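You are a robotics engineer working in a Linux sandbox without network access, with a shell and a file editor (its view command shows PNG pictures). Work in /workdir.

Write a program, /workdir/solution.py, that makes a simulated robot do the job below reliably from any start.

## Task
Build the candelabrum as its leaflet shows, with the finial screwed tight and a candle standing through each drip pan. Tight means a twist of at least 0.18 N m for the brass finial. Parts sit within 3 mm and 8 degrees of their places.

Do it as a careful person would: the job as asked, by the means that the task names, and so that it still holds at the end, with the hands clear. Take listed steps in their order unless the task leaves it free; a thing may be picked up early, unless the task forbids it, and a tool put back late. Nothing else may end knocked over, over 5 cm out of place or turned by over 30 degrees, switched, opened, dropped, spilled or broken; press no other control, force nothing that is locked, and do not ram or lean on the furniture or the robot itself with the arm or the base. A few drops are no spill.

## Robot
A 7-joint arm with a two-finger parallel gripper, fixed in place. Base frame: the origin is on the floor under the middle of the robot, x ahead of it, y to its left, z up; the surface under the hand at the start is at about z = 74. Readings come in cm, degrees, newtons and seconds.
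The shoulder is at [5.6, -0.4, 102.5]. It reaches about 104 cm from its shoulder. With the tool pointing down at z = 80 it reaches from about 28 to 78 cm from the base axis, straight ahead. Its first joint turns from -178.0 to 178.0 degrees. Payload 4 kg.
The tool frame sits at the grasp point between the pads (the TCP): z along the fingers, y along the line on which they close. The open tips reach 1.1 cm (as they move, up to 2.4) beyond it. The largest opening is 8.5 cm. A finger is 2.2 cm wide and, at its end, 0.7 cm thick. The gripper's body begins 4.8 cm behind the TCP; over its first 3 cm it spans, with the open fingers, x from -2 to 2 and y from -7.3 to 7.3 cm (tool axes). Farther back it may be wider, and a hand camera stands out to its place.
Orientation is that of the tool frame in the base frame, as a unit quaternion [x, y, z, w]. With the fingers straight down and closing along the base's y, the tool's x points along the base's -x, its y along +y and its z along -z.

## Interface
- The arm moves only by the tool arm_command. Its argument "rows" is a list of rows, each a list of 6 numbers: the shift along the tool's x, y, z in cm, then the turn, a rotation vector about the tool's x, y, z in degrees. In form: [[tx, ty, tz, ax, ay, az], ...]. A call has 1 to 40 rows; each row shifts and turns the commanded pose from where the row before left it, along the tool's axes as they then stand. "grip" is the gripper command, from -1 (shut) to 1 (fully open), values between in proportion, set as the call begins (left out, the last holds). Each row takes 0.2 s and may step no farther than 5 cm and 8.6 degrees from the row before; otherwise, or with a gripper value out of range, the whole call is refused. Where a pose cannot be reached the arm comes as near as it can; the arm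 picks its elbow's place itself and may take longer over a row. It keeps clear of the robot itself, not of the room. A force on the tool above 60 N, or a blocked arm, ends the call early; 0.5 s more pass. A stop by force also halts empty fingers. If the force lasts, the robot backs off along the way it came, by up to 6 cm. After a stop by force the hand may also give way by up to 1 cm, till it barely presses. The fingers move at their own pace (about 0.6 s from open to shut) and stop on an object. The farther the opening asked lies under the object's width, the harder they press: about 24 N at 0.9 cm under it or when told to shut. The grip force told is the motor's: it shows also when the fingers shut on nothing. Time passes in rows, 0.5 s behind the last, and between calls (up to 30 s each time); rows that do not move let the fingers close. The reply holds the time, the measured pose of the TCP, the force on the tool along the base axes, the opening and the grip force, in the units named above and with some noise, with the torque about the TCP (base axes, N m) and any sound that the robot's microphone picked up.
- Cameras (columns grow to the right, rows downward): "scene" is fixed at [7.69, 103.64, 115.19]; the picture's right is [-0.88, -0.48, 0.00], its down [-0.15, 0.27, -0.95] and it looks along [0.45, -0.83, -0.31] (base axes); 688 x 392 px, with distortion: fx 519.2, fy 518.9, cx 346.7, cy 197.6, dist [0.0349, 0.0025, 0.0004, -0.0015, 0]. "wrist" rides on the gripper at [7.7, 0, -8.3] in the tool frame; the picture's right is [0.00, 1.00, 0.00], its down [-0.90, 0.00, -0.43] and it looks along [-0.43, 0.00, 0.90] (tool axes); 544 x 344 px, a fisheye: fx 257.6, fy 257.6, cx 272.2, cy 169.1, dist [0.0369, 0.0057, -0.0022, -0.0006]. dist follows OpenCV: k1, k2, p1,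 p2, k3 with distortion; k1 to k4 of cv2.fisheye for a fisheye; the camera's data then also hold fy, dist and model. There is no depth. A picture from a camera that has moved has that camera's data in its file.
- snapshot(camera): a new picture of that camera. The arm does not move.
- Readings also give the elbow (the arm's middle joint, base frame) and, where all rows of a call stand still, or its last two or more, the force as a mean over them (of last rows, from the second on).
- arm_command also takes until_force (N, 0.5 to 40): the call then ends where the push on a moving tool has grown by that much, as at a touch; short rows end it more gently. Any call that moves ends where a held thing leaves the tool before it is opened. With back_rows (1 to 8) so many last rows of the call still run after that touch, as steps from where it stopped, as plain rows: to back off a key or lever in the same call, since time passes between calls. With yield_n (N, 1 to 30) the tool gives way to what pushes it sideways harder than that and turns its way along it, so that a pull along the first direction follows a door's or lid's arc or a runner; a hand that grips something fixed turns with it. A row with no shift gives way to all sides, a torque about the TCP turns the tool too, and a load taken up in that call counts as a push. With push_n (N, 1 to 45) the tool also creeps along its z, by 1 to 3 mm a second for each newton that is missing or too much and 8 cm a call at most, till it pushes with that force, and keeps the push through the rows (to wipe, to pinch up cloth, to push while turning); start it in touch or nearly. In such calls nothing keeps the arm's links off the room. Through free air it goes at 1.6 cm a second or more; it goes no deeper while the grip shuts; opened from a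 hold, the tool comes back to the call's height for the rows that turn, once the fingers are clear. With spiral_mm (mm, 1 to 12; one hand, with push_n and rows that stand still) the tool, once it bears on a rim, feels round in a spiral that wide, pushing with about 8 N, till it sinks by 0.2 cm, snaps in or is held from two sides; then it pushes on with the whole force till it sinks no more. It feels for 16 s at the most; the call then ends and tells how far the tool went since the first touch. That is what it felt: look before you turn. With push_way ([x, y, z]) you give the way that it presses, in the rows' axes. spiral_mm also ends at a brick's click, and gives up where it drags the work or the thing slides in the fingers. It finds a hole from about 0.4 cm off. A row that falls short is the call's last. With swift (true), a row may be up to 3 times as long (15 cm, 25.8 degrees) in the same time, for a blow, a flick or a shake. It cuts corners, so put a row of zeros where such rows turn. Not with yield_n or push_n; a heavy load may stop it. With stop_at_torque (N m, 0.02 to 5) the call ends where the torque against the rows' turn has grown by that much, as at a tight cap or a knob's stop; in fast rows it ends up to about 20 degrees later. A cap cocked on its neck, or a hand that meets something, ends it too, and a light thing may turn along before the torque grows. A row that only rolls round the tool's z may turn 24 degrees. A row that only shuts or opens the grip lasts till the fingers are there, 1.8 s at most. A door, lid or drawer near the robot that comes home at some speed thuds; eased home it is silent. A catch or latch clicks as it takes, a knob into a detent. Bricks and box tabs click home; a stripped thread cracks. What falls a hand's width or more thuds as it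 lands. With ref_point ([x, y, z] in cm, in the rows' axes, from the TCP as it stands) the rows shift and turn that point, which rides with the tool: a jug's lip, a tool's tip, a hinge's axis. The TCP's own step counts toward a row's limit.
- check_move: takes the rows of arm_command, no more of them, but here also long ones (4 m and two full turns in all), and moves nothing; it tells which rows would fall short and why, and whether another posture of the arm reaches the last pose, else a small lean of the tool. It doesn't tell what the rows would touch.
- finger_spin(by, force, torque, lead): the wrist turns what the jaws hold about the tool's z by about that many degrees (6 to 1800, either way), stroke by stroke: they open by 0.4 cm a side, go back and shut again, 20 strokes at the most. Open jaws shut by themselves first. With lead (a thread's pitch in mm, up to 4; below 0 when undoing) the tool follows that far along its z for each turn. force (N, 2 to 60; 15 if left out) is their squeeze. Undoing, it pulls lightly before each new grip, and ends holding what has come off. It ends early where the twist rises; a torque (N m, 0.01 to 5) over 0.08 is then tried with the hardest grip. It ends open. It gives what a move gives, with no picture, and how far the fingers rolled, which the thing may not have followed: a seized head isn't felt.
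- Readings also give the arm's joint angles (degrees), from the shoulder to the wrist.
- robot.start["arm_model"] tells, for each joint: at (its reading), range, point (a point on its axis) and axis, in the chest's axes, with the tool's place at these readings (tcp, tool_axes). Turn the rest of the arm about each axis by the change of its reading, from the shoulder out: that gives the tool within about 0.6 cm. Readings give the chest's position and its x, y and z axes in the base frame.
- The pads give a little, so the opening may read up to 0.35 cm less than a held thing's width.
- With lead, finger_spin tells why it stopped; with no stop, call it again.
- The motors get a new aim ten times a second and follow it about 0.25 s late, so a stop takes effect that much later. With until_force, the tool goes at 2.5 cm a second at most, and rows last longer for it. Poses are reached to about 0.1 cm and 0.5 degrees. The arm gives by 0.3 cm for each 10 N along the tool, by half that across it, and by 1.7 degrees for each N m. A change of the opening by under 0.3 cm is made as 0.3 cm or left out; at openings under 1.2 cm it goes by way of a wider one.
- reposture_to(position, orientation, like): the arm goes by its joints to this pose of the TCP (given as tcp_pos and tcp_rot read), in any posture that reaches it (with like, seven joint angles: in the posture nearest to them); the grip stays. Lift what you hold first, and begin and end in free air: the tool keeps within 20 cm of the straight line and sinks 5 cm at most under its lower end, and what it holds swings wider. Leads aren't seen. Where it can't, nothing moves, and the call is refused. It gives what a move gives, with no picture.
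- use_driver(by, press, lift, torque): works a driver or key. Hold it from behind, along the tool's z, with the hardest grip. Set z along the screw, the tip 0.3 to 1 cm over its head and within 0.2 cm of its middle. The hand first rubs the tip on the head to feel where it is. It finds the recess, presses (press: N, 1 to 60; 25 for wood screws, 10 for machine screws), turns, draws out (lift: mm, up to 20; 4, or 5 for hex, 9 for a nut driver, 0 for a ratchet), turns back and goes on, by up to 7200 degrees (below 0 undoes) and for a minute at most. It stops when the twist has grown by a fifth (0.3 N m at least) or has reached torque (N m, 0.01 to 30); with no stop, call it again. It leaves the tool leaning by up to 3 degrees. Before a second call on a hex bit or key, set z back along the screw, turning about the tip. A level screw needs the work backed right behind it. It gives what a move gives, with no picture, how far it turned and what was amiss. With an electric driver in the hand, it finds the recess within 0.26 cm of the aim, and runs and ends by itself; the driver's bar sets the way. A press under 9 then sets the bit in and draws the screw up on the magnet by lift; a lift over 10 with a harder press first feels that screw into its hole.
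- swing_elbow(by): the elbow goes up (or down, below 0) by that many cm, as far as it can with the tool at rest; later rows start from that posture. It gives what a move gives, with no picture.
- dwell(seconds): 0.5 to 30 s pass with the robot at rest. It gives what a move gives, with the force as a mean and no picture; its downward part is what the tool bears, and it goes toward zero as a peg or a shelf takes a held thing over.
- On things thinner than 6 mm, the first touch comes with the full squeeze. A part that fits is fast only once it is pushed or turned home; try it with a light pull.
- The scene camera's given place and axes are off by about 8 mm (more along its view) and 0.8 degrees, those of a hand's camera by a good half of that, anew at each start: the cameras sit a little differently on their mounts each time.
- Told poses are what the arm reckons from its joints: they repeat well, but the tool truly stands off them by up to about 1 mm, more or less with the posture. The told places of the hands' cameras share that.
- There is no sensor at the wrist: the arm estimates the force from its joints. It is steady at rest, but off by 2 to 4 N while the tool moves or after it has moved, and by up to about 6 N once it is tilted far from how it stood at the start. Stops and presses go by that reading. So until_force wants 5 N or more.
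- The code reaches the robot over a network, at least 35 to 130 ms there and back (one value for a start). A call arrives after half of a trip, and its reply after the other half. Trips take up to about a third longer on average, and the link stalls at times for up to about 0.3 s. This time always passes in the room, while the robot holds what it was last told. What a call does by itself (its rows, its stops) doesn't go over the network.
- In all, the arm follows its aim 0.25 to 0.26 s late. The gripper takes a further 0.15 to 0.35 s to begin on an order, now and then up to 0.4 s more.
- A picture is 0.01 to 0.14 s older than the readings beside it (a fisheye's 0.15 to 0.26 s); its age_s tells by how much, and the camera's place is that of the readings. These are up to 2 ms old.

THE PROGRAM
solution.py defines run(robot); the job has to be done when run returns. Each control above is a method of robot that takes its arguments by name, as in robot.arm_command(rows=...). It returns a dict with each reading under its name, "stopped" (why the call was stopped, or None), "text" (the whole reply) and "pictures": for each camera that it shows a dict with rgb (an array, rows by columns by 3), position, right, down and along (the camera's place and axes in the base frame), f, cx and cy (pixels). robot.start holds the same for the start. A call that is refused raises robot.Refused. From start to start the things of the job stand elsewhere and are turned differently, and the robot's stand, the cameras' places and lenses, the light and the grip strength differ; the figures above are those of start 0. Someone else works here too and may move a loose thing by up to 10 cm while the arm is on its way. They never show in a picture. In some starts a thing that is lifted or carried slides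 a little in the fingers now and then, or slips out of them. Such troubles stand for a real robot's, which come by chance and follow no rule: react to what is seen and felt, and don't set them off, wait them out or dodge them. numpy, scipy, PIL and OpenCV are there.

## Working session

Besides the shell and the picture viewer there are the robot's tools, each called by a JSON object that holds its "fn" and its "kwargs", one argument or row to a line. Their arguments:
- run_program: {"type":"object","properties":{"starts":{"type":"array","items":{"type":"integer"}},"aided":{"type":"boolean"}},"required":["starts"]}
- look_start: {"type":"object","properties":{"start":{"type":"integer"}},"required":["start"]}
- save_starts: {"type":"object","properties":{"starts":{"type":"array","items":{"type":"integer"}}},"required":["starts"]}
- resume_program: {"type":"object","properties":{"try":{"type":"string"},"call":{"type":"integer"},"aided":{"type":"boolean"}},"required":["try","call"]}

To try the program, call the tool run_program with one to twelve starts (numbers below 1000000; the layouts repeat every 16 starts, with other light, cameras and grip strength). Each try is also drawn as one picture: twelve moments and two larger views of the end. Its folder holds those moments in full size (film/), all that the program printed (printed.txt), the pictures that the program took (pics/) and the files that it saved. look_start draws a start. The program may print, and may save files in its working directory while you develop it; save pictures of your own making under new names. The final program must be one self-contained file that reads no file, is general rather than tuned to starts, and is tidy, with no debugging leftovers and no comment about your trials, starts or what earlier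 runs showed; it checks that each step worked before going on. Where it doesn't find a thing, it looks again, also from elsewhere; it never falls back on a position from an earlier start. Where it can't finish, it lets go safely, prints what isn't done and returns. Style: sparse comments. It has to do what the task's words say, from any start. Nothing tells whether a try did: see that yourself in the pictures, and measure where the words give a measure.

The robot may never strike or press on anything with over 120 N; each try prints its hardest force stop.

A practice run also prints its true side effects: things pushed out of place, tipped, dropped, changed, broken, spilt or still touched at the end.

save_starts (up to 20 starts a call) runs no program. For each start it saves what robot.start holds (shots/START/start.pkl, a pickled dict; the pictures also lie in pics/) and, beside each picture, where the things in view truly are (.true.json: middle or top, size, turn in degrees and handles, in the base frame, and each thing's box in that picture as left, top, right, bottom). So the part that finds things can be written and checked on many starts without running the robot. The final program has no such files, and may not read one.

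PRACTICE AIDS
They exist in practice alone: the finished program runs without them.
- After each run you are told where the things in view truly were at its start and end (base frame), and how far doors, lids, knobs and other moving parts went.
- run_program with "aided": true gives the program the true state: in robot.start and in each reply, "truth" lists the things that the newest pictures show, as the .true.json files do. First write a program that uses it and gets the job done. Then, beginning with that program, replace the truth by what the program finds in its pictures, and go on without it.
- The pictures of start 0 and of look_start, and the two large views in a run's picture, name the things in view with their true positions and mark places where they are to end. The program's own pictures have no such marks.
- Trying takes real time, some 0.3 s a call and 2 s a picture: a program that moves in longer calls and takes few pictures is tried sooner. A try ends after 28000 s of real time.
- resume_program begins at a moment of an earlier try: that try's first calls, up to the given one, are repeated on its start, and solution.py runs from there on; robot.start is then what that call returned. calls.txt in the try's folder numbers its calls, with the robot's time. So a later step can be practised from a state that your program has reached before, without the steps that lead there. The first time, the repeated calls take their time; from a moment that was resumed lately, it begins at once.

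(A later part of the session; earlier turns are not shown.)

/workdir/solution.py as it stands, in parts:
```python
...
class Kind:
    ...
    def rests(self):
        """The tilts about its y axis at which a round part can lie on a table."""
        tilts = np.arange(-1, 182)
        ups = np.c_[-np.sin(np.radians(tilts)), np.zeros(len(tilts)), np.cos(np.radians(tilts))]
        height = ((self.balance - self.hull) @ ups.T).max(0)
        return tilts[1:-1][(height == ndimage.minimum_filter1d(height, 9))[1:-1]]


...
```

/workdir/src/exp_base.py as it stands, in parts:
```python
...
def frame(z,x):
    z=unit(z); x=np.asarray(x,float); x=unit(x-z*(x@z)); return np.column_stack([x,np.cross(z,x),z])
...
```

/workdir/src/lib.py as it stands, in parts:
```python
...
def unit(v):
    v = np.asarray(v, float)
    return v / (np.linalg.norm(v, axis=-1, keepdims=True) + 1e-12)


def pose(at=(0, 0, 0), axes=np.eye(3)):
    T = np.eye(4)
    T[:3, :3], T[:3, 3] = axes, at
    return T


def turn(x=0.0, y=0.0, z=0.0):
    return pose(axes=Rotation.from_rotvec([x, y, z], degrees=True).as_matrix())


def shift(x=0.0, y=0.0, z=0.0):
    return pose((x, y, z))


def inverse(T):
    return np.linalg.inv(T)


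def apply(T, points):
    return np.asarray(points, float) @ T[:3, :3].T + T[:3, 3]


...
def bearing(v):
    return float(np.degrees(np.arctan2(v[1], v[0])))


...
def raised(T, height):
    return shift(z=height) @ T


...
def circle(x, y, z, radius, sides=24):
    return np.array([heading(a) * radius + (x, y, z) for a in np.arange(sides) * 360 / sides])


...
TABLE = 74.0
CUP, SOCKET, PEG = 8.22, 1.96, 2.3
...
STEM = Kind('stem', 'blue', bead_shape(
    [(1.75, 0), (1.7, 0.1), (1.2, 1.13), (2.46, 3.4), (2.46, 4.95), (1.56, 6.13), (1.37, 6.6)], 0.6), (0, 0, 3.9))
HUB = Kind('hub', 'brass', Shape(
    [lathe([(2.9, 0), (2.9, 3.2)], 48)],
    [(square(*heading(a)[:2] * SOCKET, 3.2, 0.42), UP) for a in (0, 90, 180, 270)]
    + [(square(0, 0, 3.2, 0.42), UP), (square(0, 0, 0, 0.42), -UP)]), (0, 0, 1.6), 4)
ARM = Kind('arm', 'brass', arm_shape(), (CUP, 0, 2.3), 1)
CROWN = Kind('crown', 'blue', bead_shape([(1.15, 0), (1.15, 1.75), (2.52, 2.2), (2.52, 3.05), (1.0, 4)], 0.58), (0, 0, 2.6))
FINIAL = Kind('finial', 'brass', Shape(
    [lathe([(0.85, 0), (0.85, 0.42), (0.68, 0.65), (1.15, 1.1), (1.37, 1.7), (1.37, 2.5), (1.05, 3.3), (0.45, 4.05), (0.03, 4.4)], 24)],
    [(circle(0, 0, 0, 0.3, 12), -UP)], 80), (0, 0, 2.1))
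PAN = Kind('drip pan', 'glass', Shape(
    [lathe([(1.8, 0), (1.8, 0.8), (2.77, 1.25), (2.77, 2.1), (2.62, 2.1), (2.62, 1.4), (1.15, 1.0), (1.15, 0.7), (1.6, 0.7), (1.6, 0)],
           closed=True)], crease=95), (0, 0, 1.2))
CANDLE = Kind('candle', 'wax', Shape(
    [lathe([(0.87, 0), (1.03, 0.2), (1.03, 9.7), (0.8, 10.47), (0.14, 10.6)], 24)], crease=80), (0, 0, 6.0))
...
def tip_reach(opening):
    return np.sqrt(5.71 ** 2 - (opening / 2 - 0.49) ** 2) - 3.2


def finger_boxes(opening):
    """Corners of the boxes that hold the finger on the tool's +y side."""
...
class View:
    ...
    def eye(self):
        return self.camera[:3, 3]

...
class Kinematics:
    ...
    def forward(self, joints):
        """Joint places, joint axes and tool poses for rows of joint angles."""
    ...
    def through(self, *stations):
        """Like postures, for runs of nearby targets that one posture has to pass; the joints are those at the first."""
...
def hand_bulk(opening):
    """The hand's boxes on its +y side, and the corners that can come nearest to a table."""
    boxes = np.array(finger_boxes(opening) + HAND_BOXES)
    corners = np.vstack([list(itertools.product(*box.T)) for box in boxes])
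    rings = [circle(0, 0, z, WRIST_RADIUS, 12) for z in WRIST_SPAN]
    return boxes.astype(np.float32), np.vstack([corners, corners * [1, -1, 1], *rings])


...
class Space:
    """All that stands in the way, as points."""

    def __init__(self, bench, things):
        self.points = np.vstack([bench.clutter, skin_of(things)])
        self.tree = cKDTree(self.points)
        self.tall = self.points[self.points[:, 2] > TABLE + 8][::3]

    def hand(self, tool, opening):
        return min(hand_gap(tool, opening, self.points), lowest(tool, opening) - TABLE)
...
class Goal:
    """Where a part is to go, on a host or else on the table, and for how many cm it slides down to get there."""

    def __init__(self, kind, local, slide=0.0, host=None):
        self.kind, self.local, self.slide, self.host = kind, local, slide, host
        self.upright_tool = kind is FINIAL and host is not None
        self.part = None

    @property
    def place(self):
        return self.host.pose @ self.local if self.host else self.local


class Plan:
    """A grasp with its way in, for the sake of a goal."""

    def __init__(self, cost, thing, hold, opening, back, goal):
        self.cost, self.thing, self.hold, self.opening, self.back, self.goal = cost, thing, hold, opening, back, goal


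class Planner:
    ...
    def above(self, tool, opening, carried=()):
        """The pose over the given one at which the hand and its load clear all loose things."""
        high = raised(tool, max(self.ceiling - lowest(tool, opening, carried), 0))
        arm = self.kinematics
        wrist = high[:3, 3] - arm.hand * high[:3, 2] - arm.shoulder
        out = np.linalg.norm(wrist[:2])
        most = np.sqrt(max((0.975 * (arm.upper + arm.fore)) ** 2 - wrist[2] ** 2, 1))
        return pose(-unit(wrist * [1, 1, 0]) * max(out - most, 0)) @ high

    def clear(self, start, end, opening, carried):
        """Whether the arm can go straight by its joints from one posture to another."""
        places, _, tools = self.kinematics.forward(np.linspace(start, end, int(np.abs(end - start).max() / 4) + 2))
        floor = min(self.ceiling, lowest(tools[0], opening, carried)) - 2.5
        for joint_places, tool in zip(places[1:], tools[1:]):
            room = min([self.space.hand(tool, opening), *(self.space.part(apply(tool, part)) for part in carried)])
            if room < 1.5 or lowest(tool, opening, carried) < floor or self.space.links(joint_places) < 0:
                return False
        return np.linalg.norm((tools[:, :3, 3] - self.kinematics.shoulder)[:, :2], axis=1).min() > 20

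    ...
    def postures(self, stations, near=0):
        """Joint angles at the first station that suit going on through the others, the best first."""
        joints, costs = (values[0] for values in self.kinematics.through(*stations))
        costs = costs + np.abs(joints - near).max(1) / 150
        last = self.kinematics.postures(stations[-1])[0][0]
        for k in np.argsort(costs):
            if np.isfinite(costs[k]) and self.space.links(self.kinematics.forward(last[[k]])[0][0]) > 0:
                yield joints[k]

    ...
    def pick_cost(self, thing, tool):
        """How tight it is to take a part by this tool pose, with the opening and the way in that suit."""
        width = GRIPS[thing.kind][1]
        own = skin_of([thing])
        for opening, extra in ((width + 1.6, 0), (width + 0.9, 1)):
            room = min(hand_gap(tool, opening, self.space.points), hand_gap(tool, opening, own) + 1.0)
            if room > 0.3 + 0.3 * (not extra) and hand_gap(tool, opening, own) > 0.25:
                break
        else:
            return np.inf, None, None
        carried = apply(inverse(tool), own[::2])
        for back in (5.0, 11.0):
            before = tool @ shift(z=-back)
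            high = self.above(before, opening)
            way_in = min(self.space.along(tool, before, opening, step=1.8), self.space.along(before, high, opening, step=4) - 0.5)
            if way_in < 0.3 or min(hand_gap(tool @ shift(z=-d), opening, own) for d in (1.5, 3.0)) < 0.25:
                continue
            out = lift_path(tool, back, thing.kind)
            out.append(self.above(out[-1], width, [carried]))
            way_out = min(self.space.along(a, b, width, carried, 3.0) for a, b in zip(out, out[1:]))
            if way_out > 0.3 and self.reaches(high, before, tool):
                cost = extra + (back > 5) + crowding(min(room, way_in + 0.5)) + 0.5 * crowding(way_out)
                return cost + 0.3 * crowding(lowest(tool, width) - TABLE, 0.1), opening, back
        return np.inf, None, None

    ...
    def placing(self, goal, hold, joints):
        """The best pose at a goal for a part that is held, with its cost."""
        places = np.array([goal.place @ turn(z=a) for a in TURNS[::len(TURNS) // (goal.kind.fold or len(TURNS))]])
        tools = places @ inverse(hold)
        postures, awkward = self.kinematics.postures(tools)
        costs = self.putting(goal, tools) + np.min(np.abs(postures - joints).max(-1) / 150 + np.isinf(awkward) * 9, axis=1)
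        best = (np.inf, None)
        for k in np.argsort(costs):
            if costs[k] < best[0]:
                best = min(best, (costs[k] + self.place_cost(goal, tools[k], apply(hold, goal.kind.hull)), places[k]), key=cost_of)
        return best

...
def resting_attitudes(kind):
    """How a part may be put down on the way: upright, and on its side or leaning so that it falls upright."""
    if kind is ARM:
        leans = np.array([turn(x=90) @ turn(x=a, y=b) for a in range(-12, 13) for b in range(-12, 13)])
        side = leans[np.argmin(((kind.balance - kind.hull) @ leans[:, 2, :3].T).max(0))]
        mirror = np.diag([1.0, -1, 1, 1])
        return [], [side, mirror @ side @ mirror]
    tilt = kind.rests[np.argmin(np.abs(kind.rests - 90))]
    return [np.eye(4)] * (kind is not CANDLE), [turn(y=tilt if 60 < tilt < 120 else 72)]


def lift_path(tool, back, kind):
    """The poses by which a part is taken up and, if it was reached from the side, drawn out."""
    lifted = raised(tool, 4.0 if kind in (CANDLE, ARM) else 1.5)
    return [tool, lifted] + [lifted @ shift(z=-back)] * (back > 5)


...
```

```bash
cd /workdir/src; cat > p5_plan.py <<'E'


# ---------------------------------------------------------------- keeping clear

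HAND_BOXES = [((5.8, 0, -12.0), (10.0, 2.0, -7.3)), ((3.0, 0, -18.0), (8.7, 4.6, -12.0)), ((-5.7, 0, -12.3), (0, 1.9, -7.3))]
WRIST_RADIUS, WRIST_SPAN = 4.4, (-33.0, -7.8)
AMPLE = 3.0
AROUND_HAND = np.array([(-5.7, -7.5, -33.0), (10.0, 7.5, 2.5)]) + [[-AMPLE], [AMPLE]]
STILL = np.zeros((1, 3))


@functools.lru_cache(64)
def hand_bulk(opening):
    """The hand's boxes on its +y side, and the corners that can come nearest to a table."""
    boxes = np.array(finger_boxes(opening) + HAND_BOXES)
    corners = np.vstack([list(itertools.product(*box.T)) for box in boxes])
    rings = [circle(0, 0, z, WRIST_RADIUS, 12) for z in WRIST_SPAN]
    return boxes.astype(np.float32), np.vstack([corners, corners * [1, -1, 1], *rings])


def boxed(points, low, high):
    for axis in (2, 1, 0):
        points = points[:, (points[axis] > low[axis]) & (points[axis] < high[axis])]
    return points


def hand_gap(tool, opening, points, moves=STILL):
    """The least distance from the points to the hand, shifted from the tool pose by each of the moves."""
    moves = np.float32(moves @ tool[:3, :3])
    local = np.float32(tool[:3, :3].T @ points.T - (tool[:3, 3] @ tool[:3, :3])[:, None])
    local = boxed(local, AROUND_HAND[0] + moves.min(0), AROUND_HAND[1] + moves.max(0))
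    local = boxed((local[:, None] - moves.T[..., None]).reshape(3, -1), *AROUND_HAND)
    local[1] = np.abs(local[1])
    along = np.maximum(np.maximum(WRIST_SPAN[0] - local[2], local[2] - WRIST_SPAN[1]), 0)
    least = np.hypot(np.maximum(np.hypot(local[0], local[1]) - WRIST_RADIUS, 0), along).min(initial=AMPLE)
    for low, high in hand_bulk(round(opening, 1))[0][..., None]:
        outside = np.maximum(np.maximum(low - local, local - high), 0)
        least = min(least, np.sqrt(np.einsum('dn,dn->n', outside, outside).min(initial=AMPLE ** 2)))
    return float(least)


def lowest(tool, opening, carried=()):
    return float((np.vstack([hand_bulk(round(opening, 1))[1], *carried]) @ tool[2, :3]).min() + tool[2, 3])


def skin_of(things):
    return np.vstack([np.zeros((0, 3))] + [apply(thing.pose, thing.kind.skin) for thing in things])


def strides(start, end, step):
    """The shifts that lead straight from one pose's place to another's, the start left out."""
    way = end[:3, 3] - start[:3, 3]
    count = int(np.linalg.norm(way) / step) + 1
    return np.arange(1, count + 1)[:, None] / count * way


class Space:
    """All that stands in the way, as points."""

    def __init__(self, bench, things):
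        self.points = np.vstack([bench.clutter, skin_of(things)])
        self.tree = cKDTree(self.points)
        self.tall = self.points[self.points[:, 2] > TABLE + 8][::3]

    def hand(self, tool, opening, moves=STILL):
        return min(hand_gap(tool, opening, self.points, moves), lowest(tool, opening) + moves[:, 2].min() - TABLE)

    def part(self, points):
        return min(self.tree.query(points, distance_upper_bound=2.0)[0].min(), points[:, 2].min() - TABLE, 2.0)

    def links(self, joint_places):
        least = joint_places[[3, 5], 2].min() - TABLE
        for a, b in (joint_places[[1, 3]], joint_places[[3, 5]]):
            t = np.clip((self.tall - a) @ (b - a) / ((b - a) @ (b - a)), 0, 1)
            least = np.linalg.norm(self.tall - a - t[:, None] * (b - a), axis=1).min(initial=least)
        return least - 6.5

    def along(self, path, opening, carried=None, step=2.0):
        """The least gap while the tool shifts from pose to pose, the first left out."""
        least = AMPLE
        for start, end in zip(path, path[1:]):
            moves = strides(start, end, step)
            if least > 0.15:
                least = min(least, self.hand(start, opening, moves))
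            if least > 0.15 and carried is not None:
                least = min(least, self.part((apply(start, carried) + moves[:, None]).reshape(-1, 3)))
        return least


def crowding(distance, least=0.25):
    return np.inf if distance < least else 0.6 / distance - 0.6 / AMPLE


def cost_of(option):
    return option[0]


# ---------------------------------------------------------------- choosing grasps

TURNS = np.arange(0, 360, 15)
LEANS = np.arange(-180, 180, 10)
BITES = ((1.4, 0, 0), (0.9, 0, 0.5), (0.85, 0.3, 0.9), (0.85, -0.3, 0.9), (0.6, 0.45, 2), (0.6, -0.45, 2))
THIN_BITES = ((0.9, 0, 0), (0.6, 0, 0.3), (0.4, 0, 0.8), (0.4, 0.5, 1.2), (0.4, -0.5, 1.2))


class Handle:
    """A place to pinch a part by, across the z axis of a frame in it. Its grasps are listed by lean, bite and turn."""

    def __init__(self, frame, width, bites=BITES, turning=lambda a: 0 * a):
        self.frame, self.width, self.centre = frame, width, frame[:3, 3]
        styles = np.array([[turn(x=180) @ turn(y=lean) @ shift(aside, 0, depth - tip_reach(width))
                            for depth, aside, _ in bites] for lean in LEANS])
        self.styles = np.array([turn(z=a) for a in TURNS]) @ styles[:, :, None]
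        leaning = (np.minimum(np.abs(LEANS), 100) / 70) ** 2 + 0.7 * (LEANS < 0)
        self.costs = leaning[:, None, None] + np.array(bites)[:, 2:] + turning(TURNS)

    def grasps(self, thing):
        """Tool poses in the part's frame; on a lying handle one of the turns closes level."""
        up = thing.pose[2, :3] @ self.frame[:3, :3]
        return self.frame @ turn(z=round(bearing(up) + 7.5) % 15 - 7.5 if abs(up[2]) < 0.87 and np.isfinite(self.costs).all() else 0) @ self.styles


def stretch(x, z, slope, width):
    return Handle(shift(x, 0, z) @ turn(y=90 - slope), width, THIN_BITES, lambda a: 1 + 0 * a)


HANDLES = {
    STEM: [Handle(shift(z=4.2), 4.95, BITES[:2])],
    HUB: [Handle(shift(z=1.9), 5.8)],
    ARM: [Handle(shift(CUP, 0, 2.5), 2.88, turning=lambda a: 6 * np.cos(np.radians(a)) ** 2),
          stretch(3.5, -0.25, -42, 0.9), stretch(5.5, -1.4, -8, 1.1), stretch(2.5, 0.55, -30, 1.0)],
    CROWN: [Handle(shift(z=2.65), 5.1)],
    FINIAL: [Handle(shift(z=2.1), 2.75),
             Handle(shift(z=2.2) @ turn(x=90), 4.4, turning=lambda a: np.where(a % 180, np.inf, 2.0))],
    PAN: [Handle(shift(z=1.7), 5.55)],
    CANDLE: [Handle(shift(z=8.8), 2.06), Handle(shift(z=5.3), 2.06, turning=lambda a: 1 + 0 * a)]}


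class Goal:
    """Where a part is to go, on a host or else on the table, and for how many cm it slides down to get there."""

    def __init__(self, kind, local, slide=0.0, host=None):
        self.kind, self.local, self.slide, self.host = kind, local, slide, host
        self.screwed = kind is FINIAL and host is not None
        self.fold = (kind.fold or len(TURNS)) if local[2, 2] > 0.99 else 1
        self.part = None

    @property
    def place(self):
        return self.host.pose @ self.local if self.host else self.local


class Plan:
    """A grasp with its way in, for the sake of a goal."""

    def __init__(self, cost, thing, handle, hold, opening, back, goal):
        self.cost, self.thing, self.handle, self.hold = cost, thing, handle, hold
        self.opening, self.back, self.goal = opening, back, goal


def lift_path(tool, back, kind):
    """The poses by which a part is taken up and, if it was reached from the side, drawn out."""
    lifted = raised(tool, 4.0 if kind in (CANDLE, ARM) else 1.5)
    return [tool, lifted] + [lifted @ shift(z=-back)] * (back > 5)


def over_table(tools, width):
    return (tools[..., 2, :3] @ hand_bulk(round(width, 1))[1].T).min(-1) + tools[..., 2, 3] > TABLE + 0.12


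class Planner:
    def __init__(self, kinematics, space, ceiling, notes):
        self.kinematics, self.space, self.ceiling, self.notes = kinematics, space, ceiling, notes

    def recall(self, method, *arguments):
        """Works out a result only once."""
        key = (method.__name__, *(a.round(1).tobytes() if isinstance(a, np.ndarray) else a for a in arguments))
        if key not in self.notes:
            self.notes[key] = method(*arguments)
        return self.notes[key]

    def above(self, tool, opening, carried=()):
        """The pose over the given one at which the hand and its load clear all loose things."""
        high = raised(tool, max(self.ceiling - lowest(tool, opening, carried), 0))
        arm = self.kinematics
        wrist = high[:3, 3] - arm.hand * high[:3, 2] - arm.shoulder
        out = np.linalg.norm(wrist[:2])
        most = np.sqrt(max((0.975 * (arm.upper + arm.fore)) ** 2 - wrist[2] ** 2, 1))
        return pose(-unit(wrist * [1, 1, 0]) * max(out - most, 0)) @ high

    def clear(self, start, end, opening, carried):
        """Whether the arm can go straight by its joints from one posture to another."""
        places, _, tools = self.kinematics.forward(np.linspace(start, end, int(np.abs(end - start).max() / 4) + 2))
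        floor = min(self.ceiling, lowest(tools[0], opening, carried)) - 2.5
        for joint_places, tool in zip(places[1:], tools[1:]):
            room = min([self.space.hand(tool, opening), *(self.space.part(apply(tool, part)) for part in carried)])
            if room < 1.5 or lowest(tool, opening, carried) < floor or self.space.links(joint_places) < 0:
                return False
        return np.linalg.norm((tools[:, :3, 3] - self.kinematics.shoulder)[:, :2], axis=1).min() > 20

    def ease(self, tools, possible, rise):
        """How awkward it is for the arm to come down to each of the possible poses."""
        costs = np.full(possible.shape, np.inf)
        if possible.any():
            tools = tools[possible]
            costs[possible] = self.kinematics.through(tools, shift(z=rise) @ tools)[1].min(1) + 6 * tools[:, 2, 1] ** 2
        return costs

    def postures(self, stations, near=0):
        """Joint angles at the first station that suit going on through the others, the best first."""
        joints, costs = (values[0] for values in self.kinematics.through(*stations))
        costs = costs + np.abs(joints - near).max(1) / 150
        last = self.kinematics.postures(stations[-1])[0][0]
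        for k in np.argsort(costs):
            if np.isfinite(costs[k]) and self.space.links(self.kinematics.forward(last[[k]])[0][0]) > 0:
                yield joints[k]

    def reaches(self, *stations):
        return next(self.postures(stations), None) is not None

    def taking(self, thing, handle):
        """A handle's grasps, and what each costs apart from the things around."""
        grasps = handle.grasps(thing)
        tools = thing.pose @ grasps
        possible = over_table(tools, handle.width) & np.isfinite(handle.costs)
        return grasps, np.where(possible, handle.costs + self.ease(tools[:, 1], possible.any(1), 5)[:, None], np.inf)

    def putting(self, goal, handle, grasps):
        tools = goal.place @ grasps
        possible = over_table(tools, handle.width) & ~(goal.screwed & (tools[..., 2, 2] > -0.99))
        if goal.screwed:
            possible &= np.linalg.norm(tools[..., :2, 3] - goal.place[:2, 3], axis=-1) < 0.1
        return np.where(possible, self.ease(tools[:, 1], possible.any(1), goal.slide + 2)[:, None], np.inf)

    def pick_cost(self, thing, width, tool):
        """How tight it is to take a part by this tool pose, with the opening and the way in that suit."""
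        own = skin_of([thing])
        for opening, extra, least in ((width + 1.6, 0, 0.6), (width + 0.9, 1, 0.3)):
            room = hand_gap(tool, opening, self.space.points)
            if room > least and hand_gap(tool, opening, own, -np.outer((0, 1.5, 3), tool[:3, 2])) > 0.25:
                break
        else:
            return np.inf, None, None
        carried = apply(inverse(tool), own[::2])
        for back in (5.0, 11.0, 17.0):
            before = tool @ shift(z=-back)
            way_in = self.space.along([tool, before], opening)
            if way_in < 0.3:
                break
            high = self.above(before, opening)
            way_in = min(way_in, self.space.along([before, high], opening, step=3) - 0.5)
            if way_in < 0.3:
                continue
            out = lift_path(tool, back, thing.kind)
            way_out = self.space.along([*out, self.above(out[-1], width, [carried])], width, carried, 3)
            if way_out > 0.3 and self.reaches(high, before, tool):
                cost = extra + (back - 5) / 6 + crowding(min(room, way_in + 0.5)) + 0.5 * crowding(way_out)
                return cost + 0.3 * crowding(lowest(tool, width) - TABLE, 0.1), opening, back
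        return np.inf, None, None

    def place_cost(self, goal, width, tool):
        room = min(self.space.hand(tool, width), self.space.hand(tool, width + 1.2))
        if room < 0.12:
            return np.inf
        entry, away = raised(tool, goal.slide + 1), tool @ shift(z=-5)
        high = self.above(entry, width, [apply(inverse(tool) @ goal.place, goal.kind.hull)])
        room = min(room + 0.2, self.space.along([tool, entry, high], width))
        if room < 0.3 or not self.reaches(high, entry, tool):
            return np.inf
        return crowding(min(room, self.space.along([tool, away, self.above(away, width + 1.2)], width + 1.2)))

    def placing(self, goal, width, hold, joints):
        """The best pose at a goal for a part that is held, with its cost."""
        places = np.array([goal.place @ turn(z=a) for a in TURNS[::len(TURNS) // goal.fold]])
        tools = places @ inverse(hold)
        postures, awkward = self.kinematics.postures(tools)
        costs = self.ease(tools, ~(goal.screwed & (tools[:, 2, 2] > -0.99)), goal.slide + 2)
        costs += np.min(np.abs(postures - joints).max(-1) / 150 + np.isinf(awkward) * 9, axis=1)
        best = (np.inf, None)
        for k in np.argsort(costs):
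            if costs[k] < best[0]:
                best = min(best, (costs[k] + self.place_cost(goal, width, tools[k]), places[k]), key=cost_of)
        return best

    def options(self, thing, handle, goal):
        """The grasps of a handle, each with its least possible cost and the ways of putting the part down by it."""
        grasps, taking = self.recall(self.taking, thing, handle)
        putting = self.recall(self.putting, goal, handle, grasps) if goal else np.zeros(taking.shape)
        fold = goal.fold if goal and handle is HANDLES[thing.kind][0] else 1
        turns = (np.arange(len(TURNS))[:, None] + np.arange(fold) * len(TURNS) // fold) % len(TURNS)
        least = taking + putting[..., turns].min(-1)
        for lean, bite, a in zip(*np.nonzero(np.isfinite(least))):
            yield least[lean, bite, a], taking[lean, bite, a], handle, grasps[lean, bite], a, putting[lean, bite], turns[a]

    def best(self, thing, goal=None):
        """The cheapest way to take a part up and, given a goal, to bring it there; or None."""
        handles = HANDLES[thing.kind][:1 if goal and goal.host else None]
        best, bound = None, np.inf
        for least, cost, handle, grasps, a, putting, turns in sorted(
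                (option for handle in handles for option in self.options(thing, handle, goal)), key=cost_of)[:1500]:
            if least + 0.8 > bound:
                break
            tight, opening, back = self.recall(self.pick_cost, thing, handle.width, thing.pose @ grasps[a])
            for b in turns[np.argsort(putting[turns])]:
                total = cost + tight + putting[b]
                if total + 0.4 >= bound:
                    break
                total += self.recall(self.place_cost, goal, handle.width, goal.place @ grasps[b]) if goal else 0
                if total < bound:
                    best, bound = Plan(total, thing, handle, inverse(grasps[a]), opening, back, goal), total
        return best


@functools.lru_cache(None)
def resting_attitudes(kind):
    """How a part may be put down on the way: upright, and on its side or leaning so that it falls upright."""
    if kind is ARM:
        leans = np.array([turn(x=90) @ turn(x=a, y=b) for a in range(-12, 13) for b in range(-12, 13)])
        side = leans[np.argmin(((kind.balance - kind.hull) @ leans[:, 2, :3].T).max(0))]
        mirror = np.diag([1.0, -1, 1, 1])
        return [], [side, mirror @ side @ mirror]
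    tilt = kind.rests[np.argmin(np.abs(kind.rests - 90))]
    return [np.eye(4)] * (kind is not CANDLE), [turn(y=tilt if 60 < tilt < 120 else 72)]
E
cat > /tmp/a.py <<'E'
exec(compile(open('/workdir/src/lib.py').read(),'lib','exec'))
for k in (STEM,HUB,CROWN,FINIAL,PAN,CANDLE): print(k.name,k.rests,k.balance.round(2))
print(ARM.balance)
for T in resting_attitudes(ARM)[1]: print(T.round(2))
E
python /tmp/a.py
```

```text
stem [  0  79  90 123 180] [-0.   -0.    3.63]
hub [  0  90 180] [0.  0.  1.6]
crown [  0  58  90 180] [-0.    0.    2.42]
finial [  0  90 111] [-0.    0.    2.04]
drip pan [  0 180] [-0.   -0.    1.08]
candle [ 0 90] [-0.    0.    5.19]
[ 5.64151628e+00 -7.68407045e-17  8.69326070e-01]
[[ 0.98  0.02 -0.21  0.  ]
 [-0.21  0.21 -0.96  0.  ]
 [ 0.02  0.98  0.21  0.  ]
 [ 0.    0.    0.    1.  ]]
[[ 0.98 -0.02 -0.21  0.  ]
 [ 0.21  0.21  0.96  0.  ]
 [ 0.02 -0.98  0.21  0.  ]
 [ 0.    0.    0.    1.  ]]
```

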